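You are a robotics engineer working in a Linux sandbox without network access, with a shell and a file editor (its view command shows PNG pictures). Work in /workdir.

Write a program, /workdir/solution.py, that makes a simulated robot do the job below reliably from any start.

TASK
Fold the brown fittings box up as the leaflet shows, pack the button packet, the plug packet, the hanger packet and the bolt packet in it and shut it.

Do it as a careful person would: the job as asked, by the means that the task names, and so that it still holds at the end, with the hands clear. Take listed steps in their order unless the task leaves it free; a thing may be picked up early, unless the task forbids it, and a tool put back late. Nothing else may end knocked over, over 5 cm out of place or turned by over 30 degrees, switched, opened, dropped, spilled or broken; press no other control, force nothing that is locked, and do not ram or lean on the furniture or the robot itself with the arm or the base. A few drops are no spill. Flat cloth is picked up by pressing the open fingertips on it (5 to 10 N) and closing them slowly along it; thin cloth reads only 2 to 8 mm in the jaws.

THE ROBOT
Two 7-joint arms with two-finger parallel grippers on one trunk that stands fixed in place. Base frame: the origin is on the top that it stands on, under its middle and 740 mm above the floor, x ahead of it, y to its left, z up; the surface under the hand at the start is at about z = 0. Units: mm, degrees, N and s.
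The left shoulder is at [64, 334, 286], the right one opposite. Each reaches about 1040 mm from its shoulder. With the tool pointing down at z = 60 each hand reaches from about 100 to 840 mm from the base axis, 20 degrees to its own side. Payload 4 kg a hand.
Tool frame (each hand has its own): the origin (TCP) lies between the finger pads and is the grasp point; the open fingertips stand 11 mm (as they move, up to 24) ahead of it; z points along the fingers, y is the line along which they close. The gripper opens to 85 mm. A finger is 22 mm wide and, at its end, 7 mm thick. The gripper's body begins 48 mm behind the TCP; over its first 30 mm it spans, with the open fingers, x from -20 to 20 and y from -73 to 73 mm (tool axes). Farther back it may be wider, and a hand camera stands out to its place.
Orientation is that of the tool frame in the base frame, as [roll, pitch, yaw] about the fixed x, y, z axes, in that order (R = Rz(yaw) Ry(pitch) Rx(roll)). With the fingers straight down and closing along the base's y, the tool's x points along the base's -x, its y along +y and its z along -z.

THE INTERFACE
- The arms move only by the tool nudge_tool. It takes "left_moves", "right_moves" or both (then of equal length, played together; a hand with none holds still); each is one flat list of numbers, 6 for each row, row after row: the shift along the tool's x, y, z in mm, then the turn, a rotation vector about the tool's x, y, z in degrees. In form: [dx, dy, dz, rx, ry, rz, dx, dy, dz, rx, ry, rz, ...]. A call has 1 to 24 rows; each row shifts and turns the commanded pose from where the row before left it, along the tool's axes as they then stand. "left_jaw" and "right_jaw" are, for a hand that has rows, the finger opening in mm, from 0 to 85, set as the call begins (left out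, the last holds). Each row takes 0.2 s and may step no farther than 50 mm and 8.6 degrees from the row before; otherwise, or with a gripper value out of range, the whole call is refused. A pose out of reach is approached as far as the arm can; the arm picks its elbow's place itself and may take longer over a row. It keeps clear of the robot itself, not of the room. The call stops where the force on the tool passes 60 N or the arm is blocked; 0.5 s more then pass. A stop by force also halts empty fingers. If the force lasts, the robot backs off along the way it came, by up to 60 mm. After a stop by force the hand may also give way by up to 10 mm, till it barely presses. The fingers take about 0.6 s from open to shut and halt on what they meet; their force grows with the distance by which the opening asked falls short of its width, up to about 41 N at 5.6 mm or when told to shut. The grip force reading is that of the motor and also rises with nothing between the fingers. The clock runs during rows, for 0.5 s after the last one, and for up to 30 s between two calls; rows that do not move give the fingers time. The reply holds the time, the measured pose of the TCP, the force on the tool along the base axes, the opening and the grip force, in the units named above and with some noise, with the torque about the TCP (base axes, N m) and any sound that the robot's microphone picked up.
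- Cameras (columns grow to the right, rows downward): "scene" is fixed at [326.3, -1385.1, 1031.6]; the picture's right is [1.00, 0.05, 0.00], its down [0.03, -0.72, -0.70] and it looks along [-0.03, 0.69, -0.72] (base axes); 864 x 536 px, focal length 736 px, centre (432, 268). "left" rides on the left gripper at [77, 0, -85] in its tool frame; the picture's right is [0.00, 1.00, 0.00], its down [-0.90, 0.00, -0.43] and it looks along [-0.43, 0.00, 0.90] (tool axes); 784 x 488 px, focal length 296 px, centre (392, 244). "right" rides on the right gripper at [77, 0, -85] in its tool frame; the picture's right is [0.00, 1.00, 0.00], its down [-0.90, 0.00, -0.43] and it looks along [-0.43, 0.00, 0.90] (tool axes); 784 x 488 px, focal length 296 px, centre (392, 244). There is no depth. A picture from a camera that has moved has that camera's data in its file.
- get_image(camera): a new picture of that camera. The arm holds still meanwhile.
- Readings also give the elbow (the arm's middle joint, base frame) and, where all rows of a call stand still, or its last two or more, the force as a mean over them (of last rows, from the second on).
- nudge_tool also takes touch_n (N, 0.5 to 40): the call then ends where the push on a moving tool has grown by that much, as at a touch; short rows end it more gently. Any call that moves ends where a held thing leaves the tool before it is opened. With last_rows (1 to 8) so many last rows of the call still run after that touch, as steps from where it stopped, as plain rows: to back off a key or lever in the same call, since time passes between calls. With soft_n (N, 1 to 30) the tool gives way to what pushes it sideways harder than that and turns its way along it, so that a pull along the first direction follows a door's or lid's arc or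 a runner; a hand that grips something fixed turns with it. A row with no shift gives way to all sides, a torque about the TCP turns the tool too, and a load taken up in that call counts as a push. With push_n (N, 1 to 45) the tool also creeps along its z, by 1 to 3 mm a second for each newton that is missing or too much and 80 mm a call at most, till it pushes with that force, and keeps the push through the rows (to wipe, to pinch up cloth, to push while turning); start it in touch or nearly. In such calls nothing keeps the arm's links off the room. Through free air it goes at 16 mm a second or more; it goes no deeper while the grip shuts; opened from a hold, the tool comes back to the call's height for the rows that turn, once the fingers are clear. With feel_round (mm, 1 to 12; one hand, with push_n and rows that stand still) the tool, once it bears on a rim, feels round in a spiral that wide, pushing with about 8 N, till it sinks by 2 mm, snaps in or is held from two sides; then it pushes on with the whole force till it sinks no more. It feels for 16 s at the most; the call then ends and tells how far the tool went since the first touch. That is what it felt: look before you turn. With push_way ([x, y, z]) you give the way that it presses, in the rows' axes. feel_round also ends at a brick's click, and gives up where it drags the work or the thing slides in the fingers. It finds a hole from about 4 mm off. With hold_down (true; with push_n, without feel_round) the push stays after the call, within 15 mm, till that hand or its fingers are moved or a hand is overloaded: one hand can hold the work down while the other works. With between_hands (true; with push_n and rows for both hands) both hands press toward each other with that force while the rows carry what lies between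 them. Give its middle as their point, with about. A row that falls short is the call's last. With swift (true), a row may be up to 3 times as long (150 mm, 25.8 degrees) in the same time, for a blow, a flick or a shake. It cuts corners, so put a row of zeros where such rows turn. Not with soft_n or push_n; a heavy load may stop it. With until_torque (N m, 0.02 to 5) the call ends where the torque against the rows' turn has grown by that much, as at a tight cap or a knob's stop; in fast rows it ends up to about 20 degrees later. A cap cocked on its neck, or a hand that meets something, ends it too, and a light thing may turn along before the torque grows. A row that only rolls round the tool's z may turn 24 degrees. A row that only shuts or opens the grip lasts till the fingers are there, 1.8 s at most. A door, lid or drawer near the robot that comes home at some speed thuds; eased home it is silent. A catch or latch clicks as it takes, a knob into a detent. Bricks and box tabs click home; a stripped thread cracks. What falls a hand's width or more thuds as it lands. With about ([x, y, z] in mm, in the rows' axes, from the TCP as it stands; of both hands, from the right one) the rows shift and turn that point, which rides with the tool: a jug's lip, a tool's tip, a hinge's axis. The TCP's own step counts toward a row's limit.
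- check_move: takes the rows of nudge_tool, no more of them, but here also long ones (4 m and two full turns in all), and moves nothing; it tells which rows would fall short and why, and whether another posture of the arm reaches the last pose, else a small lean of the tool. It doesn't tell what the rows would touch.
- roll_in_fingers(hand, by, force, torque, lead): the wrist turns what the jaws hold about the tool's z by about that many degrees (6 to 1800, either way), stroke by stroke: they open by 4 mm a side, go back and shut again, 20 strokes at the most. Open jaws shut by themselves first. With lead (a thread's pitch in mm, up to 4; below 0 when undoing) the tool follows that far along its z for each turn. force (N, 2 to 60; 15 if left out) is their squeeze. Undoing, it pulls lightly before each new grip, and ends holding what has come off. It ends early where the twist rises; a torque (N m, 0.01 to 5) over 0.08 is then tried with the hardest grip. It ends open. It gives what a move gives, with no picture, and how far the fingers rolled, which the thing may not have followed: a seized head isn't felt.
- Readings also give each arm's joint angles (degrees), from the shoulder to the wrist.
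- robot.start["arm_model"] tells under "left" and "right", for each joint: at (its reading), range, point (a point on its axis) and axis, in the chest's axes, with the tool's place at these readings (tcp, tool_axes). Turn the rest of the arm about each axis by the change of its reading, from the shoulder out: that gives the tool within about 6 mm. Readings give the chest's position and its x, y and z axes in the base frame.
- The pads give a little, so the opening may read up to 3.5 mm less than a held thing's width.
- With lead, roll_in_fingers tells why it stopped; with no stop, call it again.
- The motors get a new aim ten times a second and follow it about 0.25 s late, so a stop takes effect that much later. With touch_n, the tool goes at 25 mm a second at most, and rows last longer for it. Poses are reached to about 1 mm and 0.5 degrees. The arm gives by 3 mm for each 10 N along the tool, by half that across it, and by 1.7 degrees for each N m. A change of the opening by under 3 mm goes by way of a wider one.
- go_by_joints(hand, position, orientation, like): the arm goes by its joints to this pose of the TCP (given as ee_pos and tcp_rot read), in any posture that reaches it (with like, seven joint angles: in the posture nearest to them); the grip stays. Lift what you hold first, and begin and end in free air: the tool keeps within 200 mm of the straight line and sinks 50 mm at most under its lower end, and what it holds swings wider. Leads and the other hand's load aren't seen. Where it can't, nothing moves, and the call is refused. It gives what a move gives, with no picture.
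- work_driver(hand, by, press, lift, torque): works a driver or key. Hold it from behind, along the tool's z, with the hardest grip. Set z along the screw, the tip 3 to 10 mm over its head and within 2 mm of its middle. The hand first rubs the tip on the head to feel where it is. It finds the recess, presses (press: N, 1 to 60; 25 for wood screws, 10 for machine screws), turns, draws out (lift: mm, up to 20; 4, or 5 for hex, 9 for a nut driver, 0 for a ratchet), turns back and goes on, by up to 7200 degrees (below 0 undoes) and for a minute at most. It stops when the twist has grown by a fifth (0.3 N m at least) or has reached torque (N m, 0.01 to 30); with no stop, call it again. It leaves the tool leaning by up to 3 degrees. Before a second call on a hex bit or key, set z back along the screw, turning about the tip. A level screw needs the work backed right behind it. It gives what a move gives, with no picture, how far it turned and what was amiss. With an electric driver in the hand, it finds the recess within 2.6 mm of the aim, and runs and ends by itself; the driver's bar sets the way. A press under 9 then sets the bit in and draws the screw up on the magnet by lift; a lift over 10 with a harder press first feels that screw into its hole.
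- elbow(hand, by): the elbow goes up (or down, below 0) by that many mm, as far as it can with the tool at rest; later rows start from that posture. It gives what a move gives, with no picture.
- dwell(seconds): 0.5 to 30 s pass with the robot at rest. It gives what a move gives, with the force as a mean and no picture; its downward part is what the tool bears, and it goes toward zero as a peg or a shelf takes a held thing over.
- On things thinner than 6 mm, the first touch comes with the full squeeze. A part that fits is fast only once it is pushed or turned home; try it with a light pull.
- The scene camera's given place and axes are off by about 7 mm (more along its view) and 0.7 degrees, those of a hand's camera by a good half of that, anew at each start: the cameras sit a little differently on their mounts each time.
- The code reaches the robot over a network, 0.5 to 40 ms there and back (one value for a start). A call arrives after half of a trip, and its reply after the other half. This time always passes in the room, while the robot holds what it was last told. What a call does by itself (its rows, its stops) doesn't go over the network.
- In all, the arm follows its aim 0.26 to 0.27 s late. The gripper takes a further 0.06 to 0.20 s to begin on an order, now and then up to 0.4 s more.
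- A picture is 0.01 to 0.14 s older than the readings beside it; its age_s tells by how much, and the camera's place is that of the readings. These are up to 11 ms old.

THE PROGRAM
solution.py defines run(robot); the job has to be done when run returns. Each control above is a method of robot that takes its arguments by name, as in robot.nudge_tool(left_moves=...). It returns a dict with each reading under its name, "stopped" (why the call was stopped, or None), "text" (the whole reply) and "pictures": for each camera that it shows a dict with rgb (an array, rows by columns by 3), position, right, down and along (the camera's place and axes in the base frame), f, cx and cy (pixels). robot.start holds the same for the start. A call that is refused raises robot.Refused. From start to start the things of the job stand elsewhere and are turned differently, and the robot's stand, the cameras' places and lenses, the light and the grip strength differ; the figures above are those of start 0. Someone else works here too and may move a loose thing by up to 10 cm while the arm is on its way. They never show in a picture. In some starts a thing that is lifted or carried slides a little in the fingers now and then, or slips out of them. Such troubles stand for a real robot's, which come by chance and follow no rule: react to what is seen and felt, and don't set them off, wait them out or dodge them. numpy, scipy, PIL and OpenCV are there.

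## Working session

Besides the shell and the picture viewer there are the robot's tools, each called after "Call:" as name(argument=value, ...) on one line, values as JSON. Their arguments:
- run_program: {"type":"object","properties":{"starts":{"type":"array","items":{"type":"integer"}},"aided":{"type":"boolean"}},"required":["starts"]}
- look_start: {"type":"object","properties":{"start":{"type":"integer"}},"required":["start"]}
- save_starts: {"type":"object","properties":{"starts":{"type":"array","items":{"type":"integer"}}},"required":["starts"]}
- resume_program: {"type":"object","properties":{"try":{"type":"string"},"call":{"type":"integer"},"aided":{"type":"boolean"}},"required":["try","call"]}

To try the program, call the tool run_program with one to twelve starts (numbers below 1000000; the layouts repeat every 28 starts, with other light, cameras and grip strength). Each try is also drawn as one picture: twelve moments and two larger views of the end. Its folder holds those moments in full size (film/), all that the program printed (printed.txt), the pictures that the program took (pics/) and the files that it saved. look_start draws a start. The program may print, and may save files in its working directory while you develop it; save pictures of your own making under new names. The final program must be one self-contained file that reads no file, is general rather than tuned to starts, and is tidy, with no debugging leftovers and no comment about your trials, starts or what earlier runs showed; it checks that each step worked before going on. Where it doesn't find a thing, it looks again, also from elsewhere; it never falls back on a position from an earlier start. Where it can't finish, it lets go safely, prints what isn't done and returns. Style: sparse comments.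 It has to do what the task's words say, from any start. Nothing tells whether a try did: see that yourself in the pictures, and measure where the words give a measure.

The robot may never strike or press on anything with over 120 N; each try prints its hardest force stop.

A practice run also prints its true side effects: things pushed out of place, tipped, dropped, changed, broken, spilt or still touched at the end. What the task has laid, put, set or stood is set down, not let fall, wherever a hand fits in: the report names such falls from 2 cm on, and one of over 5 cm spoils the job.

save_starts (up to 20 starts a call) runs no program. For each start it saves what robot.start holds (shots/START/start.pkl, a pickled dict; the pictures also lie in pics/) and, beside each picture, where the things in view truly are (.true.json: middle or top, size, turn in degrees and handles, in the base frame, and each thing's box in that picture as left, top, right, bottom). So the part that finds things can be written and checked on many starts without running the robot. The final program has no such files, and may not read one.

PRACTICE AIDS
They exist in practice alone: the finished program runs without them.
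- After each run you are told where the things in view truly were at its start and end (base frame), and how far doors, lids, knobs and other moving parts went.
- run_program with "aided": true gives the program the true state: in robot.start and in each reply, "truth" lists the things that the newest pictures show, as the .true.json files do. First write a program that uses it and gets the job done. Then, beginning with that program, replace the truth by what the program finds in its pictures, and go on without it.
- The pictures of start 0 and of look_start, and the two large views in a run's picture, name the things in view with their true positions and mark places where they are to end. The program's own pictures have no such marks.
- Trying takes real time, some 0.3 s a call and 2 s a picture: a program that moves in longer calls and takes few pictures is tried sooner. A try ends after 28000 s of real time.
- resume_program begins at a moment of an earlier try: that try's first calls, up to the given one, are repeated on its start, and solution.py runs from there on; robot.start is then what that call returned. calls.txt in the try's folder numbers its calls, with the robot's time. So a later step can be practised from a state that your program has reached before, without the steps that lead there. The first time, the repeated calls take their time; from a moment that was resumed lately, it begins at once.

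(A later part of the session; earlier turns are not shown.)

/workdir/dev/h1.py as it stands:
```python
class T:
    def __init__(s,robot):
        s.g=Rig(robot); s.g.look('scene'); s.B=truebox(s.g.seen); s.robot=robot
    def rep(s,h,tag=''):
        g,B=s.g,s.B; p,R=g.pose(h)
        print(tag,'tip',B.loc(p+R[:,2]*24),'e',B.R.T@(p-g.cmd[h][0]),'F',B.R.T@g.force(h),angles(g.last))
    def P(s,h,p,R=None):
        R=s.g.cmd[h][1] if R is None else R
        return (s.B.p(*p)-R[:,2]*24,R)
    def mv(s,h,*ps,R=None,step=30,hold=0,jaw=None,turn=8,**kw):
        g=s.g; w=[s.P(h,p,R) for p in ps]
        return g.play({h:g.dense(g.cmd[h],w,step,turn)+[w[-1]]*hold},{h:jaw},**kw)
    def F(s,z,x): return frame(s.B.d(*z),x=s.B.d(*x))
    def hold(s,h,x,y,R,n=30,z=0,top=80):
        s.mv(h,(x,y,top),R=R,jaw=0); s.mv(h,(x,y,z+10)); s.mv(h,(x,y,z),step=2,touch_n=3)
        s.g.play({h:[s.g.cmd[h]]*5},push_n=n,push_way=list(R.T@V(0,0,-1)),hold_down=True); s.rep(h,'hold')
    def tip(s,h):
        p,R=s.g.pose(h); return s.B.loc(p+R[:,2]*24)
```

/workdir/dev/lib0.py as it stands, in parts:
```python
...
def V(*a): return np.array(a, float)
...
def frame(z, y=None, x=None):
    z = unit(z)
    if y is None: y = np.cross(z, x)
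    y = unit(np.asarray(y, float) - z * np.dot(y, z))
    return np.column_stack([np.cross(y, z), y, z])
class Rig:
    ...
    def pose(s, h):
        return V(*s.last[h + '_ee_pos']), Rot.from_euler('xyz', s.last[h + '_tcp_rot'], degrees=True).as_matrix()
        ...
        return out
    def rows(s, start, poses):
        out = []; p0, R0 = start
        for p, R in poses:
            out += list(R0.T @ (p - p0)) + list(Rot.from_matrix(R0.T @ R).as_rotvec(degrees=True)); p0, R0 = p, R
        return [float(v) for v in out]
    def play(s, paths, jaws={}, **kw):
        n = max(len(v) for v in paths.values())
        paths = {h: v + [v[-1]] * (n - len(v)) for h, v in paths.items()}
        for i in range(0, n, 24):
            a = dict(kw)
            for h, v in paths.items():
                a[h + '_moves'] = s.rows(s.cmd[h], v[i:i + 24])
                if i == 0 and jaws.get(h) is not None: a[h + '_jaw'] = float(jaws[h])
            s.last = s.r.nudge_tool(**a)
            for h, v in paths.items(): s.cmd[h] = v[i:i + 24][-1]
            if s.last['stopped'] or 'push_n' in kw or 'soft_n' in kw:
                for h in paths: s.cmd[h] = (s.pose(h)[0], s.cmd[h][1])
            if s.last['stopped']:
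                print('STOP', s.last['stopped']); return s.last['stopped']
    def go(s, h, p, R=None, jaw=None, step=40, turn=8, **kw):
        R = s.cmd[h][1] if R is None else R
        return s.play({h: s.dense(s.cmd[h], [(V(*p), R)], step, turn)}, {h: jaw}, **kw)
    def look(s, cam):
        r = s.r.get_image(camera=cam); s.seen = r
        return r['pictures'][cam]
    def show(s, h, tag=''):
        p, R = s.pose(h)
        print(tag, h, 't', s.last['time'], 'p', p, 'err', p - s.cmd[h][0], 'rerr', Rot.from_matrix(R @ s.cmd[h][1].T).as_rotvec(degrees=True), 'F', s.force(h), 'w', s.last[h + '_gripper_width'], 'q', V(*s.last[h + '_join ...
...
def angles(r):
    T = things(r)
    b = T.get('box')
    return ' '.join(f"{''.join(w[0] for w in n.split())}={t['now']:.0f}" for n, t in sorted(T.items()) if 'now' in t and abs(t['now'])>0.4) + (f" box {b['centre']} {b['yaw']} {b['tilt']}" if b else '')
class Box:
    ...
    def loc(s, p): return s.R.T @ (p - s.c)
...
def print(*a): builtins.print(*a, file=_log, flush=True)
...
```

```bash
cd /workdir; ./last
```

```text
009_start27
hold tip [45.5 30.7  3. ] e [0. 0. 0.] F [ 4.4  5.6 32.2]  box [272.0, 82.0, 2.0] -170.0 0
 left t 48.5 p [400.2 450.  249.1] err [ 0.2  0.  -0.9] rerr [ 0.1 -0.1 -0.1] F [-1.   0.2 -0.1] w 0.0 q [-20.3  10.8  -0.8 105.7   0.2  63.3 -80.7]
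 left t 50.5 p [424.1 139.6 149.3] err [-0.1 -0.3 -0.7] rerr [ 0.1  0.  -0.2] F [-1.3  0.5 -0.3] w 0.0 q [  7.   28.  -28.7 106.1  17.1  50.3 -54. ]
table tip [-155.3  -30.     0. ] e [0. 0. 0.] F [ 0.4 -0.1  1. ]  box [272.0, 82.0, 2.0] -170.0 0
edge tip [-150.6  -29.5    0. ] e [0. 0. 0.] F [-1.7  0.1  0. ]  box [272.0, 82.0, 2.0] -170.0 0
press tip [-149.3  -31.7    0.7] e [0. 0. 0.] F [-14.4  -2.6   0.8] ls=1 box [271.0, 83.0, 2.0] -169.0 0
 tip [46.2 30.2  3.1] e [ 0.6 -0.5  0.1] F [ 3.5  5.2 30.2] ls=1 box [271.0, 83.0, 2.0] -169.0 0
8 tip [-148.   -32.3    8.5] e [0. 0. 0.] F [-12.2  -2.6   0.5] ls=9 box [271.0, 83.0, 2.0] -169.0 0
16 tip [-146.4  -32.1   15.9] e [0. 0. 0.] F [-12.   -2.9  -0.6] ls=18 box [271.0, 83.0, 2.0] -169.0 0
24 tip [-143.1  -32.2   24.6] e [0. 0. 0.] F [-11.1  -2.3   0.6] ls=28 box [271.0, 83.0, 2.0] -169.0 0
rel tip [-165.3  -29.     2.2] e [-0.2  1.  -0.8] F [0.4 0.3 1.1] ls=7 box [271.0, 83.0, 2.0] -169.0 0
2nd tip [-125.8  -28.1   30. ] e [-5.5  1.8  2. ] F [-7.5 -0.5  3. ] ls=57 box [270.0, 83.0, 1.0] -169.0 0
rel tip [-150.7  -27.6   28. ] e [-0.8  2.4  0. ] F [-0.2  0.2  0.5] ls=26 box [270.0, 83.0, 2.0] -169.0 0
-108 tip [-110.1  -28.1   29.6] e [-2.1  1.9 -0.4] F [-0.1 -0.2  0.7] ls=26 box [271.0, 83.0, 2.0] -169.0 0
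  rel tip [-140.2  -29.4   30. ] e [-2.2  0.6  0. ] F [ 0.2 -0.1  0.1] ls=26 box [271.0, 83.0, 2.0] -169.0 0
-98 tip [-100.4  -28.7   30. ] e [-2.4  1.3  0. ] F [-0.2 -0.4  0.6] ls=26 box [271.0, 83.0, 2.0] -169.0 0
  rel tip [-130.3  -28.4   29.9] e [-2.3  1.6 -0.1] F [ 0.1 -0.1  0.1] ls=26 box [271.0, 83.0, 2.0] -169.0 0
-92 tip [-94.  -28.3  30. ] e [-2.   1.7  0. ] F [-0.5 -0.3 -1. ] ls=26 box [271.0, 83.0, 2.0] -169.0 0
  rel tip [-123.2  -28.1   30. ] e [-1.2  1.9  0. ] F [ 0.6  0.5 -0.1] ls=26 box [271.0, 83.0, 2.0] -169.0 0
-86 tip [-88.6 -29.9  29.8] e [-2.6  0.1 -0.2] F [-0.1  0.4  0.8] ls=26 box [271.0, 83.0, 2.0] -169.0 0
  rel tip [-118.6  -28.9   29.9] e [-2.6  1.1 -0.1] F [-0.7  0.2 -1. ] ls=26 box [271.0, 83.0, 2.0] -169.0 0
-80 tip [-82.4 -28.2  30.2] e [-2.4  1.8  0.2] F [ 0.4 -0.3 -0.1] ls=26 box [271.0, 83.0, 2.0] -169.0 0
  rel tip [-112.8  -28.5   30.3] e [-2.8  1.5  0.3] F [ 0.2  0.3 -0.1] ls=26 box [271.0, 83.0, 2.0] -169.0 0
dwell tip [-112.8  -28.5   30.5] e [-2.8  1.5  0.5] F [-0.1  0.   0. ] ls=26 box [271.0, 84.0, 2.0] -169.0 0
dwell tip [-112.8  -28.5   30.5] e [-2.8  1.5  0.5] F [-0.1 -0.2 -0.7] ls=26 box [271.0, 84.0, 2.0] -169.0 0
dwell tip [-112.8  -28.5   30.5] e [-2.8  1.5  0.5] F [0.6 0.5 0.4] ls=26 box [272.0, 84.0, 2.0] -169.0 0
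ear 30 tip [ -79.2 -115.3   20.8] e [-2.2  1.3  0.8] F [0.  0.1 0. ] lfe=-2 ls=24 box [272.0, 84.0, 2.0] -169.0 0
  rel tip [-105.5 -112.7   20. ] e [-1.6  1.   0. ] F [-0.5 -0.   0.1] lfe=-2 ls=24 box [272.0, 84.0, 2.0] -169.0 0
ear 60 tip [ -61.1 -106.5   20.2] e [-2.   0.3  0.2] F [0.4 0.  0.1] lfe=-2 ls=24 box [272.0, 84.0, 2.0] -169.0 0
  rel tip [ -85.2 -116.5   19.8] e [-1.3  1.2 -0.2] F [ 0.3 -0.9 -1.1] lfe=-2 ls=24 box [272.0, 84.0, 2.0] -169.0 0
ear 90 tip [-50.1 -87.7  19.4] e [-1.6  1.5 -0.6] F [0.1 0.6 0.4] lfe=-2 ls=24 box [272.0, 85.0, 2.0] -169.0 0
  rel tip [ -66.3 -110.7   19. ] e [-1.8  0.3 -1. ] F [ 0.5  0.4 -0.6] lfe=-2 ls=24 box [272.0, 85.0, 2.0] -169.0 0
ear 100 tip [-48.6 -81.6  20.1] e [-1.5  0.9  0.1] F [ 0.2 -0.4 -0.4] lfe=-2 ls=24 box [272.0, 85.0, 2.0] -169.0 0
  rel tip [ -60.3 -106.2   19.2] e [-1.2  0.5 -0.8] F [ 0.1 -0.4  0.1] lfe=-2 ls=24 box [272.0, 85.0, 2.0] -169.0 0
ear 110 tip [-49.5 -73.8  20. ] e [-2.4  1.7  0. ] F [-0.2  0.3 -0.2] lfe=-2 ls=24 box [272.0, 85.0, 2.0] -169.0 0
  rel tip [-57.  -99.6  20.1] e [-2.4  1.8  0.1] F [-0.2  0.   0.4] lfe=-2 ls=24 box [272.0, 85.0, 2.0] -169.0 0
ear 120 tip [-50.9 -67.2  20.1] e [-2.8  1.5  0.1] F [ 0.4 -0.7 -0.1] lfe=-2 ls=24 box [272.0, 85.0, 2.0] -169.0 0
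  rel tip [-53.6 -94.   20.5] e [-2.6  1.5  0.5] F [0.6 0.2 0.1] lfe=-2 ls=24 box [272.0, 85.0, 2.0] -169.0 0
```

```bash
cd /workdir && head -56 runs/009_start27/calls.txt | tail -12 | tr '\n' ';'; cat > dev/t1.py <<'E'
def run(robot):
    t=T(robot); g=t.g; B=t.B
    h='left'
    def pt(a,r=36):
        a=np.radians(a); return (-86.5-r*np.cos(a)-1.5*np.sin(a)-11,-30,1.5+r*np.sin(a)-1.5*np.cos(a))
    t.mv(h,(-155,-30,28),(-155,-30,10)); t.rep(h)
    t.mv(h,(-146,-30,10),(-138,-30,20),(-127,-30,28),(-110,-30,32),step=4,hold=3); t.rep(h)
    t.mv(h,(-150,-30,28),step=5); t.rep(h,'  rel')
    for a,wait in ((90,0),(90,0),(90,20),(105,0),(120,0),(135,0),(135,0),(135,20),(150,0)):
        t.mv(h,(-125,-30,28),*[pt(b) for b in range(90,a+1,15)],step=5,hold=4); t.rep(h,a)
        if wait: g.last=robot.dwell(seconds=wait); g.last=robot.dwell(seconds=2); t.rep(h,'dwell')
        t.mv(h,*[pt(b) for b in range(a,89,-15)],(-150,-30,28),step=5); t.rep(h,'  rel')
    for i in range(2): g.last=robot.dwell(seconds=30); t.rep(h,'dwell')
    g.look('scene'); g.look('left')
    t.mv(h,(-125,-120,20))
    for a in (60,90,110,130,150):
        pts=[(-86.5+38*np.sin(np.radians(b))-11*np.cos(np.radians(b)),-78.2-38*np.cos(np.radians(b))-11*np.sin(np.radians(b)),20) for b in range(a-80,a+1,5)]
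        t.mv(h,*pts,hold=4); t.rep(h,f'ear {a}')
        t.mv(h,*pts[::-1]); t.rep(h,'  rel')
    g.look('scene'); g.look('left')
E
cat dev/lib0.py dev/h1.py dev/t1.py > solution.py
```

```text
45 57.1 s nudge_tool;46 58.8 s nudge_tool;47 59.9 s nudge_tool;48 61.1 s nudge_tool;49 62.2 s nudge_tool;50 63.5 s nudge_tool;51 64.4 s nudge_tool;52 68.5 s nudge_tool;53 69.3 s nudge_tool;54 72.8 s nudge_tool;55 74.7 s nudge_tool;56 78.2 s nudge_tool;
```

Call:
resume_program(try="009_start27", call=53, aided=true)

```text
start 27: the program ran to its end; ended at 301 s after 43 calls; force stops 0; side effects: fittings box is still touched; fittings box left front ear is still touched; picture: runs/010_start27/film.png
truly, at the start (base frame, mm): brown fittings box middle [234.0, 205.0, 2.0], turned -170.0 degrees; button packet middle [348.0, 463.0, 10.0], turned 152.0 degrees; brown fittings box inside top [235.0, 203.0, 3.0], turned -170.0 degrees; plug packet middle [191.0, 644.0, 9.0], turned -29.0 degrees; hanger packet middle [385.0, 687.0, 9.0], turned -126.0 degrees; bolt packet middle [236.0, 515.0, 9.0], turned -16.0 degrees; brown fittings box left lid wing middle [372.0, 11.0, 2.0], turned to 0.0 degrees (shut 90.0, open 0.0); brown fittings box left back ear middle [364.0, 118.0, 2.0], turned to 0.0 degrees (shut 90.0, open 0.0); brown fittings box lid middle [270.0, -3.0, 2.0], turned to 0.0 degrees (shut 90.0, open 0.0); brown fittings box back wall middle [253.0, 98.0, 2.0], turned to -0.0 degrees (shut 90.0, open 0.0); brown fittings box left side middle [346.0, 224.0, 2.0], turned to -0.0 degrees (shut 90.0, open 0.0); brown fittings box lid flap middle [287.0, -100.0, 2.0], turned to 0.0 degrees (shut 90.0, open 0.0); brown fittings box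 right lid wing middle [170.0, -24.0, 2.0], turned to 0.0 degrees (shut 90.0, open 0.0); brown fittings box right back ear middle [141.0, 80.0, 2.0], turned to 0.0 degrees (shut 90.0, open 0.0); brown fittings box left front ear middle [328.0, 330.0, 2.0], turned to -0.0 degrees (shut 90.0, open 0.0); brown fittings box right side middle [123.0, 186.0, 2.0], turned to -0.0 degrees (shut 90.0, open 0.0)
truly, at the end (base frame, mm): brown fittings box middle [272.0, 85.0, 1.0], turned -169.0 degrees; button packet middle [348.0, 463.0, 10.0], turned 152.0 degrees; brown fittings box inside top [272.0, 83.0, 3.0], turned -169.0 degrees; plug packet middle [191.0, 644.0, 9.0], turned -29.0 degrees; hanger packet middle [385.0, 687.0, 9.0], turned -126.0 degrees; bolt packet middle [236.0, 515.0, 9.0], turned -16.0 degrees; brown fittings box left front ear middle [320.0, 176.0, 34.0], turned to 84.9 degrees (shut 90.0, open 0.0); brown fittings box front wall middle [251.0, 191.0, 2.0], turned to -0.0 degrees (shut 90.0, open 0.0); brown fittings box wall top middle [246.0, 221.0, 2.0], turned to 0.1 degrees (shut 90.0, open 0.0); brown fittings box right side middle [161.0, 64.0, 2.0], turned to 0.3 degrees (shut 90.0, open 0.0); brown fittings box back wall middle [292.0, -21.0, 2.0], turned to 0.2 degrees (shut 90.0, open 0.0); brown fittings box inner wall middle [240.0, 250.0, 2.0], turned to -0.0 degrees (shut 90.0, open 0.0); brown fittings box right back ear middle [181.0, -42.0, 2.0], turned to 0.3 degrees (shut 90.0, open 0.0); brown fittings box left side middle [363.0, 102.0, 27.0], turned to 76.6 degrees (shut 90.0, open 0.0); brown fittings box left back ear middle [386.0, -2.0, 26.0], turned to -6.4 degrees (shut 90.0, open 0.0); brown fittings box right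 front ear middle [140.0, 169.0, 2.0], turned to -0.0 degrees (shut 90.0, open 0.0)
truly, parts that move: brown fittings box left lid wing turns from 90 (shut) to 0 (open) degrees: 0 at the start, 0 to 0.1 on the way, 0.1 at the end; brown fittings box left back ear turns from 90 (shut) to 0 (open) degrees: 0 at the start, -20.3 to 0.2 on the way, -6.4 at the end; brown fittings box lid turns from 90 (shut) to 0 (open) degrees: 0 at the start, -0.2 to 0 on the way, -0.2 at the end; brown fittings box back wall turns from 90 (shut) to 0 (open) degrees: -0 at the start, -0 to 0.2 on the way, 0.2 at the end; brown fittings box left side turns from 90 (shut) to 0 (open) degrees: -0 at the start, -0 to 144 on the way, 76.6 at the end; brown fittings box lid flap turns from 90 (shut) to 0 (open) degrees: 0 at the start, 0 to 0 on the way, 0 at the end; brown fittings box right lid wing turns from 90 (shut) to 0 (open) degrees: 0 at the start, 0 to 0.1 on the way, 0 at the end; brown fittings box right back ear turns from 90 (shut) to 0 (open) degrees: 0 at the start, 0 to 0.3 on the way, 0.3 at the end
```

```bash
cd /workdir; ./last
```

```text
010_start27
 tip [-155.5  -31.4   10.2] e [-0.5 -1.4  0.2] F [-0.5  0.3  1. ] ls=26 box [271.0, 83.0, 2.0] -169.0 0
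 tip [-111.4  -31.1   32.8] e [-1.2 -1.2  0.8] F [-3.6 -0.6  0.9] ls=77 box [271.0, 83.0, 1.0] -169.0 0
  rel tip [-150.3  -31.8   28.8] e [-0.3 -1.8  0.8] F [-0.6  0.5 -0.5] ls=38 box [271.0, 83.0, 2.0] -169.0 0
90 tip [-100.3  -31.8   37.9] e [-1.2 -1.9  0.4] F [-2.6  0.1 -1.2] ls=89 box [271.0, 83.0, 2.0] -169.0 0
  rel tip [-150.7  -32.5   28.2] e [-0.6 -2.5  0.2] F [-0.5 -0.3 -0.6] ls=45 box [271.0, 83.0, 2.0] -169.0 0
90 tip [-99.6 -31.5  37.3] e [-0.5 -1.5 -0.2] F [-3.3 -0.6 -1.1] ls=90 box [271.0, 83.0, 2.0] -169.0 0
  rel tip [-149.6  -32.2   27.7] e [ 0.5 -2.2 -0.3] F [0.9 0.1 0. ] ls=48 box [271.0, 83.0, 2.0] -169.0 0
90 tip [-99.8 -32.1  36.9] e [-0.7 -2.1 -0.6] F [-3.2 -0.9 -0.5] ls=90 box [271.0, 83.0, 2.0] -169.0 0
dwell tip [-99.8 -32.3  36.9] e [-0.6 -2.3 -0.6] F [-3.1 -0.6 -0.7] ls=90 box [271.0, 84.0, 2.0] -169.0 0
  rel tip [-149.3  -32.4   28.8] e [ 0.7 -2.4  0.8] F [0.5 0.3 0.8] ls=52 box [271.0, 84.0, 2.0] -169.0 0
105 tip [-90.1 -31.3  36.5] e [-0.3 -1.3 -0.2] F [-4.4 -0.8 -0.5] ls=106 box [271.0, 84.0, 2.0] -169.0 0
  rel tip [-149.1  -30.8   26.6] e [ 0.9 -0.8 -1.4] F [ 0.2 -1.   0.3] ls=57 box [271.0, 84.0, 2.0] -169.0 0
120 tip [-81.5 -31.3  33.4] e [-0.5 -1.4 -0. ] F [-4.3  0.4 -0.1] ls=120 box [271.0, 84.0, 2.0] -169.0 0
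  rel tip [-147.7  -31.9   26.8] e [ 2.3 -1.9 -1.2] F [-0.7  0.3  0.1] ls=64 box [271.0, 84.0, 2.0] -169.0 0
135 tip [-73.4 -31.   28. ] e [-0.1 -1.  -0. ] F [-5.9 -1.4  1.6] lbe=-2 lfe=-2 ls=136 box [271.0, 84.0, 1.0] -169.0 0
  rel tip [-148.1  -30.7   26.6] e [ 2.  -0.7 -1.4] F [-0.  -0.2  0.4] lbe=-1 lfe=-1 ls=73 box [271.0, 84.0, 2.0] -169.0 0
135 tip [-73.5 -30.2  28.2] e [-0.3 -0.3  0.2] F [-4.4 -0.1  2.2] lbe=-2 lfe=-2 ls=135 box [271.0, 84.0, 1.0] -169.0 0
  rel tip [-147.2  -31.5   25.8] e [ 2.8 -1.5 -2.2] F [-0.9 -0.  -0.4] lbe=-1 lfe=-1 ls=76 box [271.0, 84.0, 2.0] -169.0 0
135 tip [-73.2 -30.4  27.7] e [ 0.1 -0.4 -0.3] F [-4.9 -0.4  1.4] lbe=-3 lfe=-3 ls=136 box [271.0, 84.0, 1.0] -169.0 0
dwell tip [-72.9 -30.6  27.7] e [ 0.4 -0.7 -0.3] F [-5.2 -0.4  2.6] lbe=-3 lfe=-3 ls=136 box [271.0, 84.0, 1.0] -169.0 0
  rel tip [-146.6  -31.5   25.5] e [ 3.4 -1.5 -2.5] F [-0.5  0.3  0.6] lbe=-1 lfe=-1 ls=81 box [271.0, 84.0, 2.0] -169.0 0
150 tip [-69.2 -30.8  23.9] e [-1.8 -0.8  3.1] F [-9.4 -1.6  8.6] lbe=-20 lfe=-20 ls=144 box [271.0, 84.0, 1.0] -169.0 0
  rel tip [-146.3  -30.8   25.6] e [ 3.7 -0.8 -2.4] F [-0.3  0.4 -0.8] lbe=-6 lfe=-7 ls=83 box [271.0, 84.0, 2.0] -169.0 0
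dwell tip [-146.2  -30.6   25.9] e [ 3.8 -0.6 -2.1] F [0.1 0.7 0. ] lbe=-6 lfe=-6 ls=83 box [271.0, 85.0, 2.0] -169.0 0
dwell tip [-146.2  -30.6   25.9] e [ 3.8 -0.6 -2.1] F [-1.2  0.1  0.3] lbe=-6 lfe=-6 ls=83 box [271.0, 85.0, 2.0] -169.0 0
ear 60 tip [ -55.3 -109.    17.9] e [ 3.9 -2.2 -2.1] F [ 0.1 -1.7 -0.5] lbe=-6 lfe=69 ls=92 box [271.0, 85.0, 2.0] -169.0 0
  rel tip [-106.5 -111.    17.8] e [ 3.4 -0.9 -2.2] F [ 0.2 -0.1  0.5] lbe=-6 lfe=35 ls=84 box [271.0, 85.0, 2.0] -169.0 0
ear 90 tip [-45.1 -91.2  17.8] e [ 3.4 -2.1 -2.2] F [0.1 0.3 0.9] lbe=-6 lfe=95 ls=90 box [271.0, 85.0, 1.0] -169.0 0
  rel tip [ -87.2 -118.9   18.1] e [ 3.5 -1.3 -1.9] F [ 0.2 -0.1  0. ] lbe=-6 lfe=49 ls=83 box [271.0, 85.0, 2.0] -169.0 0
ear 110 tip [-43.1 -77.2  18.6] e [ 4.  -1.7 -1.4] F [-0.4 -0.3  0.3] lbe=-6 lfe=112 ls=84 box [271.0, 85.0, 1.0] -169.0 0
  rel tip [ -71.  -120.6   21. ] e [ 6.1 -4.1  1. ] F [ 6.5 -5.7 13.8] lbe=-6 lfe=61 ls=68 box [272.0, 85.0, 1.0] -169.0 0
ear 130 tip [-46.4 -64.5  17.5] e [ 3.9 -2.3 -2.5] F [ 0.6  0.3 -0.3] lbe=-6 lfe=127 ls=81 box [272.0, 85.0, 2.0] -169.0 0
  rel tip [ -60.2 -113.4   20.4] e [ 4.4 -2.5  0.4] F [ 2.4 -2.2  6.8] lbe=-6 lfe=70 ls=72 box [272.0, 85.0, 1.0] -169.0 0
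ear 150 tip [-54.  -52.1  17.9] e [ 4.  -1.3 -2.1] F [0.4 0.2 0.6] lbe=-6 lfe=143 ls=77 box [272.0, 85.0, 2.0] -169.0 0
  rel tip [ -50.9 -103.4   18.5] e [ 3.8 -1.9 -1.5] F [ 2.2 -0.8  3. ] lbe=-6 lfe=85 ls=77 box [272.0, 85.0, 1.0] -169.0 0
```

```bash
cd /workdir
python3 - <<'E'
s=open('dev/lib0.py').read()
a=s.index("    def rows("); b=s.index("    def go(")
s=s[:a]+'''    def rows(s, start, poses):
        out = []; p0, R0 = start; done=[start]
        for p, R in poses:
            d = np.round(R0.T @ (p - p0),1); r = np.round(Rot.from_matrix(R0.T @ R).as_rotvec(degrees=True),1)
            out += list(d) + list(r); p0, R0 = p0+R0@d, R0@Rot.from_rotvec(r,degrees=True).as_matrix(); done.append((p0,R0))
        return [float(v) for v in out], done
    def play(s, paths, jaws={}, **kw):
        n = max(len(v) for v in paths.values())
        paths = {h: v + [v[-1]] * (n - len(v)) for h, v in paths.items()}
        for i in range(0, n, 24):
            a = dict(kw); done={}
            for h, v in paths.items():
                a[h + '_moves'], done[h] = s.rows(s.cmd[h], v[i:i + 24])
                if i == 0 and jaws.get(h) is not None: a[h + '_jaw'] = float(jaws[h])
            s.last = s.r.nudge_tool(**a)
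            for k,v in s.last.items():
                if not any(w in k for w in ('left_','right_','chest','truth','pictures','text','stopped','time','joints allow')): print('  NOTE',k,':',v)
            for h in paths: s.cmd[h] = done[h][-1]
            if s.last['stopped'] or 'push_n' in kw or 'soft_n' in kw:
                for h in paths: s.cmd[h] = (s.pose(h)[0], s.cmd[h][1])
            if s.last['stopped']:
                print('STOP', s.last['stopped']); return s.last['stopped']
'''+s[b:]
s=s.replace("''.join(w[0] for w in n.split())","''.join(w[0] for w in n.split())")
open('dev/lib0.py','w').write(s)
E
cat >> dev/h1.py <<'E'
    def jump(s,h,p,R):
        P,R=s.P(h,p,R); sh=V(60,330 if h=='left' else -330,0); w=P-R[:,2]*309-sh
        q1=np.degrees(np.arctan2(w[1],w[0]))*(-1 if h=='left' else 1)
        s.g.last=s.robot.go_by_joints(hand=h,position=list(P),orientation=list(Rot.from_matrix(R).as_euler('xyz',degrees=True)),like=[q1,30,0,100,0,50,0]); s.g.cmd[h]=(P,R); s.g.show(h)
    def up(s,h,z=150):
        p=s.tip(h); s.mv(h,(p[0],p[1],z)); s.g.cmd[h]=(s.g.pose(h)[0],s.g.cmd[h][1])
    def wait(s,sec): s.g.last=s.robot.dwell(seconds=sec)
    def lift(s,h,R,H,out,L,half,n,rise):
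        H=V(*H); out=V(*out); at=lambda d,z:H+out*(d+half)+V(0,0,z)
        s.jump(h,at(L+7,130),R); s.mv(h,at(L+7,8),jaw=0); s.mv(h,at(L+7,-5),step=2,touch_n=2); z0=s.tip(h)[2]
        s.mv(h,at(L-6,z0),step=1.5,touch_n=6); s.rep(h,'edge'); L1=(s.tip(h)-H)@out-half
        way=list(R.T@s.B.d(*-out))
        s.mv(h,at(L1-n/5,z0),hold=4,push_n=n,push_way=way); s.rep(h,'press')
        p0=s.B.loc(s.g.cmd[h][0]+R[:,2]*24)
        s.mv(h,*[p0+V(0,0,z)-out*(L-np.sqrt(L*L-z*z)) for z in np.linspace(0,rise,12)[1:]],push_n=n,push_way=way); s.rep(h,'lifted')
        s.mv(h,at(L+7,rise*.6),at(L+9,rise*.4),step=5); s.g.cmd[h]=(s.g.pose(h)[0],s.g.cmd[h][1]); s.rep(h,'rel')
        return at
    def fold(s,h,R,H,out,L,end,half=11,n=15,dwell=15,r=None):
        at=s.lift(h,R,H,out,L,half,n,L*.55); r=r or L*.7
        c=lambda a:np.cos(np.radians(a)); sn=lambda a:np.sin(np.radians(a))
        s.mv(h,at(L+6,1),at(L-2,1),step=5)
        s.mv(h,*[at(L*c(a)-3,L*sn(a)-7-(a-8)*.1) for a in (15,22,30,38,46)],step=5); s.rep(h,'2nd')
        pts=[at(r*c(a)+1.5*sn(a),1.5+r*sn(a)-1.5*c(a)) for a in np.linspace(90,end,6)]
        s.mv(h,*pts,step=5,hold=3); s.rep(h,'end'); s.wait(dwell)
        s.mv(h,*pts[::-1],at(25,r),step=6); s.rep(h,'rel')
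    def ear(s,h,sx,sy,end=155):
        R=s.g.cmd[h][1]; Rb=s.B.R.T@R
        def pt(b,r=40):
            b=np.radians(b); d=V(-sx*np.sin(b),sy*np.cos(b),0); n=V(sx*np.cos(b),sy*np.sin(b),0)
            return V(sx*94,sy*78.2,36)+d*r+n*(1.5+11*abs(n@Rb[:,0])+9*abs(n@Rb[:,1]))
        s.mv(h,pt(-25)+V(0,0,55),pt(-25))
        s.mv(h,*[pt(b) for b in np.linspace(-15,end,16)],hold=3); s.rep(h,'ear'); s.wait(15)
        s.mv(h,*[pt(b) for b in np.linspace(end,65,8)],pt(65)+V(0,0,55)); s.rep(h,'rel')
E
cat > dev/t1.py <<'E'
def run(robot):
    t=T(robot); g=t.g; B=t.B
    t.hold('right',45,30,frame(B.d(-.1,-.4,-1), x=g.cmd['right'][1][:,0]))
    h='left'; R=t.F((0,0,-1),(-1,0,0))
    t.fold(h,R,(-86.5,-10,0),(-1,0,0),53.3,136)
    t.up(h,95); t.ear(h,-1,-1); t.ear(h,-1,1)
    t.up(h,150); t.mv(h,(-200,-50,150)); t.up('right')
    t.jump('right',(140,40,200),t.F((0,0,-1),(1,0,0)))
    R=t.F((.35,.15,-1),(-1,0,0)); t.jump(h,(-30,-10,150),R); t.hold(h,-30,-10,R)
    h='right'; R=t.F((0,0,-1),(1,0,0))
    t.fold(h,R,(86.5,-20,0),(1,0,0),53.3,136)
    t.up(h,95); t.ear(h,1,-1); t.ear(h,1,1)
    t.up(h,150); g.look('scene'); g.look(h)
E
cat dev/lib0.py dev/h1.py dev/t1.py > solution.py
```

```text
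(no output)
```

Call:
resume_program(try="005_start27", call=35, aided=true)

```text
start 27: the program ran to its end; ended at 248 s after 59 calls; force stops 0; side effects: fittings box is still touched; picture: runs/011_start27/film.png
truly, at the start (base frame, mm): brown fittings box middle [234.0, 205.0, 2.0], turned -170.0 degrees; button packet middle [348.0, 463.0, 10.0], turned 152.0 degrees; brown fittings box inside top [235.0, 203.0, 3.0], turned -170.0 degrees; plug packet middle [191.0, 644.0, 9.0], turned -29.0 degrees; hanger packet middle [385.0, 687.0, 9.0], turned -126.0 degrees; bolt packet middle [236.0, 515.0, 9.0], turned -16.0 degrees; brown fittings box left lid wing middle [372.0, 11.0, 2.0], turned to 0.0 degrees (shut 90.0, open 0.0); brown fittings box left back ear middle [364.0, 118.0, 2.0], turned to 0.0 degrees (shut 90.0, open 0.0); brown fittings box lid middle [270.0, -3.0, 2.0], turned to 0.0 degrees (shut 90.0, open 0.0); brown fittings box back wall middle [253.0, 98.0, 2.0], turned to -0.0 degrees (shut 90.0, open 0.0); brown fittings box left side middle [346.0, 224.0, 2.0], turned to -0.0 degrees (shut 90.0, open 0.0); brown fittings box lid flap middle [287.0, -100.0, 2.0], turned to 0.0 degrees (shut 90.0, open 0.0); brown fittings box right lid wing middle [170.0, -24.0, 2.0], turned to 0.0 degrees (shut 90.0, open 0.0); brown fittings box right back ear middle [141.0, 80.0, 2.0], turned to 0.0 degrees (shut 90.0, open 0.0); brown fittings box left front ear middle [328.0, 330.0, 2.0], turned to -0.0 degrees (shut 90.0, open 0.0); brown fittings box right side middle [123.0, 186.0, 2.0], turned to -0.0 degrees (shut 90.0, open 0.0)
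truly, at the end (base frame, mm): brown fittings box middle [255.0, 40.0, 2.0], turned 180.0 degrees; button packet middle [348.0, 463.0, 10.0], turned 152.0 degrees; brown fittings box inside top [255.0, 39.0, 3.0], turned 180.0 degrees; plug packet middle [191.0, 644.0, 9.0], turned -29.0 degrees; hanger packet middle [385.0, 687.0, 9.0], turned -126.0 degrees; bolt packet middle [236.0, 515.0, 9.0], turned -16.0 degrees; brown fittings box left front ear middle [331.0, 142.0, 31.0], turned to 34.7 degrees (shut 90.0, open 0.0); brown fittings box left side middle [347.0, 40.0, 28.0], turned to 78.9 degrees (shut 90.0, open 0.0); brown fittings box front wall middle [256.0, 149.0, 2.0], turned to 0.1 degrees (shut 90.0, open 0.0); brown fittings box wall top middle [256.0, 179.0, 2.0], turned to 1.2 degrees (shut 90.0, open 0.0); brown fittings box inner wall middle [256.0, 208.0, 2.0], turned to 0.3 degrees (shut 90.0, open 0.0); brown fittings box right front ear middle [143.0, 149.0, 2.0], turned to 0.1 degrees (shut 90.0, open 0.0); brown fittings box left back ear middle [347.0, -68.0, 27.0], turned to -0.5 degrees (shut 90.0, open 0.0); brown fittings box back wall middle [255.0, -68.0, 2.0], turned to 0.0 degrees (shut 90.0, open 0.0); brown fittings box right side middle [142.0, 41.0, 2.0], turned to -0.0 degrees (shut 90.0, open 0.0); brown fittings box right back ear middle [142.0, -66.0, 2.0], turned to 1.2 degrees (shut 90.0, open 0.0)
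truly, parts that move: brown fittings box left lid wing turns from 90 (shut) to 0 (open) degrees: 0 at the start, 0 to 0.1 on the way, 0.1 at the end; brown fittings box left back ear turns from 90 (shut) to 0 (open) degrees: 0 at the start, -0.6 to 0.2 on the way, -0.5 at the end; brown fittings box lid turns from 90 (shut) to 0 (open) degrees: 0 at the start, -0.1 to 0 on the way, -0 at the end; brown fittings box back wall turns from 90 (shut) to 0 (open) degrees: -0 at the start, -0 to 0.1 on the way, 0 at the end; brown fittings box left side turns from 90 (shut) to 0 (open) degrees: -0 at the start, -0 to 132.9 on the way, 78.9 at the end; brown fittings box lid flap turns from 90 (shut) to 0 (open) degrees: 0 at the start, 0 to 0 on the way, 0 at the end; brown fittings box right lid wing turns from 90 (shut) to 0 (open) degrees: 0 at the start, 0 to 0.1 on the way, 0.1 at the end; brown fittings box right back ear turns from 90 (shut) to 0 (open) degrees: 0 at the start, 0 to 1.3 on the way, 1.2 at the end
```

```bash
cd /workdir; ./last
```

```text
011_start27
hold tip [45.4 30.2  2.9] e [0. 0. 0.] F [ 3.6  5.7 31.7]  box [272.0, 82.0, 2.0] -170.0 0
 left t 50.7 p [425.4 119.7 153.6] err [-0.1 -0.1 -0.4] rerr [0.3 0.1 0.1] F [0.  0.  0.4] w 85.1 q [ 45.9  26.3  22.4 105.1 -12.2  51.1 -28.2]
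edge tip [-150.4   -9.6    0. ] e [0. 0. 0.] F [-0.6 -1.3 -0.1]  box [272.0, 82.0, 2.0] -170.0 0
press tip [-150.   -10.3    1.5] e [0. 0. 0.] F [-13.3  -1.9   0.8] ls=2 box [272.0, 82.0, 2.0] -170.0 0
lifted tip [-139.6  -10.3   31.9] e [0. 0. 0.] F [-12.   -2.4   3.7] ls=37 box [271.0, 82.0, 1.0] -170.0 0
rel tip [-151.3   -9.4    7.8] e [0. 0. 0.] F [-0.2  1.1 -0.1] ls=15 box [271.0, 82.0, 1.0] -170.0 0
2nd tip [-134.4  -10.6   28.8] e [-2.7 -0.6  1.3] F [-5.  -1.2  0.4] ls=46 box [271.0, 82.0, 2.0] -170.0 0
end tip [-73.1 -10.2  30.4] e [-1.2 -0.3  1.9] F [-2.5  1.   3.8] ls=132 box [271.0, 83.0, 1.0] -170.0 0
rel tip [-122.4  -10.5   37.7] e [ 0.2 -0.5  0.4] F [-0.2 -0.4  0.2] ls=79 box [272.0, 83.0, 1.0] -170.0 0
ear tip [-65.7 -51.2  37.1] e [-2.3 -2.6  1.1] F [ -8.5 -10.8   5.5] lbe=-1 lfe=52 ls=92 rbe=1 wt=1 box [256.0, 36.0, 1.0] -179.0 0
rel tip [ -63.4 -107.2   91. ] e [0.5 0.8 0. ] F [-0.2  1.1  0.1] lbe=-1 lfe=35 ls=79 rbe=1 wt=1 box [257.0, 37.0, 2.0] -179.0 0
ear tip [-69.4  56.3  38.5] e [-5.6  7.4  2.5] F [-9.5  7.3  1. ] lbe=-1 lfe=35 ls=94 rbe=1 wt=2 box [254.0, 45.0, 2.0] -178.0 0
rel tip [-63.5 109.5  89.9] e [ 0.4  1.4 -1.1] F [ 0.8  0.1 -0.4] lbe=-1 lfe=35 ls=79 rbe=1 wt=1 box [254.0, 41.0, 2.0] 180.0 0
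 right t 146.8 p [141.5  17.5 224. ] err [ 0.2 -0.3  0. ] rerr [0.  0.  0.1] F [ 0.3 -0.5 -1.2] w 0.3 q [ 26.1  28.1 -71.5 107.7  29.4  65.8  82. ]
 left t 148.5 p [306.1 102.1 172.8] err [-0.8  0.2  0.4] rerr [ 0.  -0.1 -0.1] F [0.7 0.2 0.5] w 0.0 q [ 28.3  20.7   2.8 112.9 -21.8  59.3 -21. ]
hold tip [-29.4 -10.1   5.9] e [0. 0. 0.] F [ 3.1 -3.1 31.7] lbe=-1 lfe=35 ls=79 rbe=1 wt=1 box [255.0, 41.0, 2.0] 180.0 0
 right t 155.2 p [112.6  73.7 154.1] err [-0.6 -0.   0.1] rerr [-0.1 -0.   0.1] F [-0.6 -0.7 -0.7] w 0.3 q [ 40.9  41.9 -66.7 105.6  43.5  63.1  66.2]
edge tip [145.8 -20.7   2.8] e [ 1.1 -0.6  0. ] F [ 0.6 -0.7  3.1] lbe=-1 lfe=35 ls=79 rbe=1 wt=1 box [255.0, 41.0, 2.0] 180.0 0
press tip [125.9 -20.3   2.8] e [0. 0. 0.] F [0.7 0.2 2.7] lbe=-1 lfe=35 ls=79 rbe=1 wt=1 box [255.0, 41.0, 2.0] 180.0 0
lifted tip [ 53.  -19.6  31.4] e [0. 0. 0.] F [-0.3 -1.3  0.2] lbe=-1 lfe=35 ls=79 rbe=1 wt=1 box [255.0, 41.0, 2.0] 180.0 0
rel tip [159.6 -20.3  12.4] e [0. 0. 0.] F [-0.   0.4  0.6] lbe=-1 lfe=35 ls=79 rbe=1 wt=1 box [255.0, 41.0, 2.0] 180.0 0
2nd tip [132.1 -20.7  27.7] e [ 0.6 -0.7  0.2] F [-0.2  0.4  0.5] lbe=-1 lfe=35 ls=79 rbe=1 wt=1 box [255.0, 41.0, 2.0] 180.0 0
end tip [ 71.4 -20.8  27.9] e [-0.3 -0.8 -0.6] F [-1.2 -0.7  0.5] lbe=-1 lfe=35 ls=79 rbe=1 wt=1 box [255.0, 41.0, 2.0] 180.0 0
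rel tip [123.4 -19.3  37.2] e [ 0.9  0.7 -0.1] F [-0.2 -0.4 -0.5] lbe=-0 lfe=35 ls=79 rbe=1 wt=1 box [255.0, 41.0, 2.0] 180.0 0
ear tip [ 62.8 -49.9  33.5] e [-0.5 -1.5 -2.5] F [-0.3 -0.1  0.2] lbe=-0 lfe=35 ls=79 rbe=1 wt=1 box [255.0, 41.0, 2.0] 180.0 0
rel tip [  64.  -110.9   88.8] e [ 0.2 -2.8 -2.2] F [0.7 0.6 0. ] lbe=-0 lfe=35 ls=79 rbe=1 wt=1 box [255.0, 40.0, 2.0] 180.0 0
ear tip [63.1 46.4 34.4] e [-0.2 -2.1 -1.6] F [ 0.2  0.2 -0.1] lbe=-0 lfe=35 ls=79 rbe=1 wt=1 box [255.0, 40.0, 2.0] 180.0 0
rel tip [ 63.5 107.6  88. ] e [-0.2 -0.5 -3. ] F [-0.3 -0.2  0.2] lbe=-0 lfe=35 ls=79 rbe=1 wt=1 box [255.0, 40.0, 2.0] 180.0 0
```

```bash
cd /workdir; ls runs/011_start27/film; sed -n 50,62p runs/011_start27/calls.txt | tr '\n' ';'; cat > film <<'E'
#!/usr/bin/env python3
# film RUN x0 y0 x1 y1 idx...  -> pics/v.png
import sys,glob
from PIL import Image, ImageDraw
d=sorted(glob.glob('/workdir/runs/'+sys.argv[1]))[-1]; box=tuple(map(int,sys.argv[2:6])); fs=sorted(glob.glob(d+'/film/*.png'))
idx=list(map(int,sys.argv[6:])); w=box[2]-box[0]; h=box[3]-box[1]; n=min(3,len(idx)); k=min(2.0,1400/n/w); w=int(w*k); h=int(h*k)
W=Image.new('RGB',(w*n,h*((len(idx)+n-1)//n)))
for j,i in enumerate(idx):
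    im=Image.open(fs[i]).crop(box).resize((w,h),Image.LANCZOS); ImageDraw.Draw(im).text((3,3),fs[i].split('/')[-1]); W.paste(im,(w*(j%n),h*(j//n)))
W.save('/workdir/pics/v.png')
E
chmod +x film; ./film 011* 150 0 520 340 2 3 4
```

```text
00_38s.png
01_46s.png
02_58s.png
03_64s.png
04_86s.png
05_111s.png
06_136s.png
07_152s.png
08_170s.png
09_194s.png
10_244s.png
11_248s.png
50 70.9 s nudge_tool;51 86.4 s dwell;52 88.9 s nudge_tool;53 89.9 s nudge_tool;54 91.6 s nudge_tool;55 95.9 s nudge_tool;56 111.4 s dwell;57 113.9 s nudge_tool;58 116.5 s nudge_tool;59 120.8 s nudge_tool;60 136.3 s dwell;61 139.0 s nudge_tool;62 139.9 s nudge_tool;
```

View /workdir/pics/v.png

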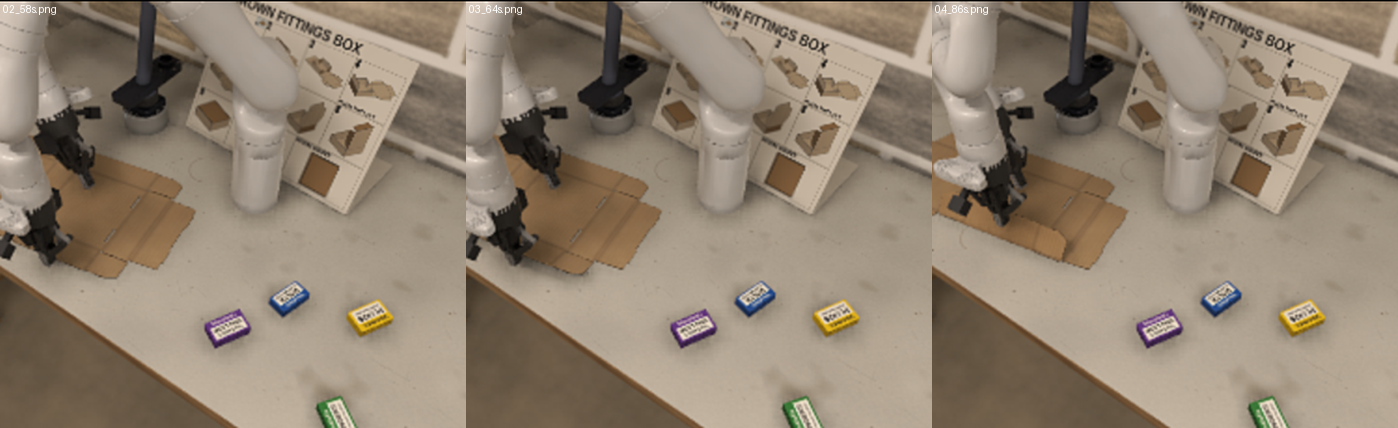

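```bash
cd /workdir; cat > dev/t2.py <<'E'
def run(robot):
    t=T(robot); g=t.g; B=t.B; h='left'; sx=sy=-1; s=t
    R=s.g.cmd[h][1]; Rb=s.B.R.T@R
    t.rep(h); t.rep('right')
    def pt(b,r=40):
        b=np.radians(b); d=V(-sx*np.sin(b),sy*np.cos(b),0); n=V(sx*np.cos(b),sy*np.sin(b),0)
        return V(sx*94,sy*78.2,36)+d*r+n*(1.5+11*abs(n@Rb[:,0])+9*abs(n@Rb[:,1]))
    for b in np.linspace(-15,155,16):
        t.mv(h,pt(b)); t.rep(h,round(b))
        if abs(b-42)<3: g.look(h)
    t.rep('right')
E
cat dev/lib0.py dev/h1.py dev/t2.py > solution.py
```

```text
(no output)
```

Call:
resume_program(try="011_start27", call=54, aided=true)

```text
start 27: the program ran to its end; ended at 103 s after 18 calls; force stops 0; side effects: fittings box is still touched; fittings box left front ear is still touched; picture: runs/012_start27/film.png
truly, at the start (base frame, mm): brown fittings box middle [234.0, 205.0, 2.0], turned -170.0 degrees; button packet middle [348.0, 463.0, 10.0], turned 152.0 degrees; brown fittings box inside top [235.0, 203.0, 3.0], turned -170.0 degrees; plug packet middle [191.0, 644.0, 9.0], turned -29.0 degrees; hanger packet middle [385.0, 687.0, 9.0], turned -126.0 degrees; bolt packet middle [236.0, 515.0, 9.0], turned -16.0 degrees; brown fittings box left lid wing middle [372.0, 11.0, 2.0], turned to 0.0 degrees (shut 90.0, open 0.0); brown fittings box left back ear middle [364.0, 118.0, 2.0], turned to 0.0 degrees (shut 90.0, open 0.0); brown fittings box lid middle [270.0, -3.0, 2.0], turned to 0.0 degrees (shut 90.0, open 0.0); brown fittings box back wall middle [253.0, 98.0, 2.0], turned to -0.0 degrees (shut 90.0, open 0.0); brown fittings box left side middle [346.0, 224.0, 2.0], turned to -0.0 degrees (shut 90.0,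 open 0.0); brown fittings box lid flap middle [287.0, -100.0, 2.0], turned to 0.0 degrees (shut 90.0, open 0.0); brown fittings box right lid wing middle [170.0, -24.0, 2.0], turned to 0.0 degrees (shut 90.0, open 0.0); brown fittings box right back ear middle [141.0, 80.0, 2.0], turned to 0.0 degrees (shut 90.0, open 0.0); brown fittings box left front ear middle [328.0, 330.0, 2.0], turned to -0.0 degrees (shut 90.0, open 0.0); brown fittings box right side middle [123.0, 186.0, 2.0], turned to -0.0 degrees (shut 90.0, open 0.0)
truly, at the end (base frame, mm): brown fittings box middle [261.0, 44.0, 2.0], turned -179.0 degrees; button packet middle [348.0, 463.0, 10.0], turned 152.0 degrees; brown fittings box inside top [261.0, 42.0, 3.0], turned -179.0 degrees; plug packet middle [191.0, 644.0, 9.0], turned -29.0 degrees; hanger packet middle [385.0, 687.0, 9.0], turned -126.0 degrees; bolt packet middle [236.0, 515.0, 9.0], turned -16.0 degrees; brown fittings box left front ear middle [318.0, 127.0, 30.0], turned to 82.3 degrees (shut 90.0, open 0.0); brown fittings box right side middle [147.0, 42.0, 2.0], turned to 0.2 degrees (shut 90.0, open 0.0); brown fittings box front wall middle [259.0, 152.0, 2.0], turned to -0.0 degrees (shut 90.0, open 0.0); brown fittings box wall top middle [258.0, 182.0, 2.0], turned to 1.3 degrees (shut 90.0, open 0.0); brown fittings box back wall middle [263.0, -65.0, 2.0], turned to 0.2 degrees (shut 90.0, open 0.0); brown fittings box left side middle [349.0, 45.0, 28.0], turned to 86.9 degrees (shut 90.0, open 0.0); brown fittings box inner wall middle [258.0, 211.0, 2.0], turned to 0.5 degrees (shut 90.0, open 0.0); brown fittings box right back ear middle [150.0, -66.0, 2.0], turned to 1.3 degrees (shut 90.0, open 0.0);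 brown fittings box right front ear middle [146.0, 149.0, 2.0], turned to 0.0 degrees (shut 90.0, open 0.0); brown fittings box left back ear middle [351.0, -62.0, 28.0], turned to -0.9 degrees (shut 90.0, open 0.0)
truly, parts that move: brown fittings box left lid wing turns from 90 (shut) to 0 (open) degrees: 0 at the start, 0 to 0.1 on the way, 0.1 at the end; brown fittings box left back ear turns from 90 (shut) to 0 (open) degrees: 0 at the start, -0.9 to 0.2 on the way, -0.9 at the end; brown fittings box lid turns from 90 (shut) to 0 (open) degrees: 0 at the start, -0.1 to 0 on the way, -0.1 at the end; brown fittings box back wall turns from 90 (shut) to 0 (open) degrees: -0 at the start, -0 to 2.1 on the way, 0.2 at the end; brown fittings box left side turns from 90 (shut) to 0 (open) degrees: -0 at the start, -0 to 132.9 on the way, 86.9 at the end; brown fittings box lid flap turns from 90 (shut) to 0 (open) degrees: 0 at the start, 0 to 0 on the way, 0 at the end; brown fittings box right lid wing turns from 90 (shut) to 0 (open) degrees: 0 at the start, 0 to 0.1 on the way, 0.1 at the end; brown fittings box right back ear turns from 90 (shut) to 0 (open) degrees: 0 at the start, 0 to 2.1 on the way, 1.3 at the end
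```

```bash
cd /workdir; ./last
```

```text
012_start27
 tip [-123.7 -106.2   34.6] e [0. 0. 0.] F [-0.3  0.1  0.3] ls=79 box [272.0, 83.0, 1.0] -170.0 0
 tip [45.6 30.   3.2] e [0. 0. 0.] F [ 2.9  3.4 31.6] ls=79 box [272.0, 83.0, 1.0] -170.0 0
-15 tip [-118.7 -112.6   37.7] e [-0.4  0.5  1.7] F [-0.5  0.5  0.9] ls=79 box [272.0, 83.0, 1.0] -170.0 0
-4 tip [-109.7 -116.7   36.8] e [-0.   0.5  0.8] F [ 0.4 -0.1 -0.2] ls=79 box [272.0, 83.0, 1.0] -170.0 0
8 tip [-102.8 -118.7   36.9] e [-0.6  0.9  0.9] F [ 0.3 -0.9  0.8] lfe=6 ls=81 box [272.0, 83.0, 2.0] -170.0 0
19 tip [ -95.7 -120.1   37.2] e [-0.6  0.7  1.2] F [-1.  -0.2 -0.4] lfe=8 ls=87 box [272.0, 83.0, 2.0] -170.0 0
30 tip [ -88.2 -120.6   37.1] e [-1.  -0.   1.1] F [-1.6  0.2 -0.4] lfe=14 ls=91 box [272.0, 83.0, 2.0] -170.0 0
42 tip [ -81.  -118.2   37. ] e [-1.8  0.2  1. ] F [-2.3  0.6  0.1] lfe=25 ls=92 box [272.0, 83.0, 2.0] -170.0 0
53 tip [ -73.9 -115.6   37.4] e [-2.5 -1.1  1.4] F [-6.  -4.  -1.9] lfe=36 ls=93 box [272.0, 83.0, 2.0] -170.0 0
64 tip [ -69.9 -112.7   39.3] e [-5.4 -4.2  3.3] F [-10.5 -13.8   5.7] bw=1 fw=-2 lfe=42 ls=95 rbe=1 wt=2 box [272.0, 83.0, 2.0] -170.0 1
76 tip [ -65.4 -107.6   40.9] e [-6.6 -6.9  4.9] F [-14.7 -22.3  10.1] bw=2 fw=-7 lfe=43 ls=100 rbe=2 wt=5 box [271.0, 80.0, 4.0] -170.0 2
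87 tip [ -62.9 -100.7   41.3] e [-7.8 -9.2  5.3] F [-18.6 -27.6  11.7] bw=2 fw=-8 iw=0 lfe=44 ls=101 rbe=2 wt=6 box [269.0, 73.0, 4.0] -171.0 2
98 tip [-61.3 -93.2  41.7] e [-8.3 -8.7  5.7] F [-19.9 -25.3  12.1] bw=2 fw=-9 iw=0 lbe=-1 lfe=44 ls=101 rbe=2 wt=6 box [266.0, 67.0, 5.0] -172.0 2
110 tip [-60.7 -86.4  41.4] e [-8.6 -8.6  5.4] F [-19.3 -26.1  14.8] bw=2 fw=-9 iw=0 lbe=-1 lfe=44 ls=101 rbe=2 wt=6 box [264.0, 61.0, 4.0] -174.0 2
121 tip [-60.3 -79.   41.1] e [-7.9 -8.4  5.1] F [-17.  -26.2  10.6] bw=2 fw=-8 iw=0 lbe=-1 lfe=45 ls=100 rbe=2 wt=6 box [263.0, 55.0, 4.0] -175.0 2
132 tip [-61.7 -72.2  40.7] e [-7.5 -9.2  4.7] F [-16.2 -25.4  12.2] bw=2 fw=-7 iw=0 lbe=-1 lfe=45 ls=99 rbe=2 wt=5 box [261.0, 50.0, 4.0] -177.0 2
144 tip [-65.1 -61.9  39.2] e [-7.2 -6.3  3.2] F [-14.1 -17.    8. ] bw=1 fw=-2 iw=0 lbe=-1 lfe=48 ls=94 rbe=1 wt=2 box [260.0, 43.0, 2.0] -179.0 1
155 tip [-64.  -48.2  36.6] e [-0.7  0.2  0.6] F [-1.2 -0.5  0.4] iw=0 lbe=-1 lfe=82 ls=87 rbe=1 wt=1 box [261.0, 44.0, 2.0] -179.0 0
 tip [49.1 34.8  3. ] e [ 3.3  4.5 -0.1] F [ 6.4  9.9 29.6] iw=0 lbe=-1 lfe=82 ls=87 rbe=1 wt=1 box [261.0, 44.0, 2.0] -179.0 0
```

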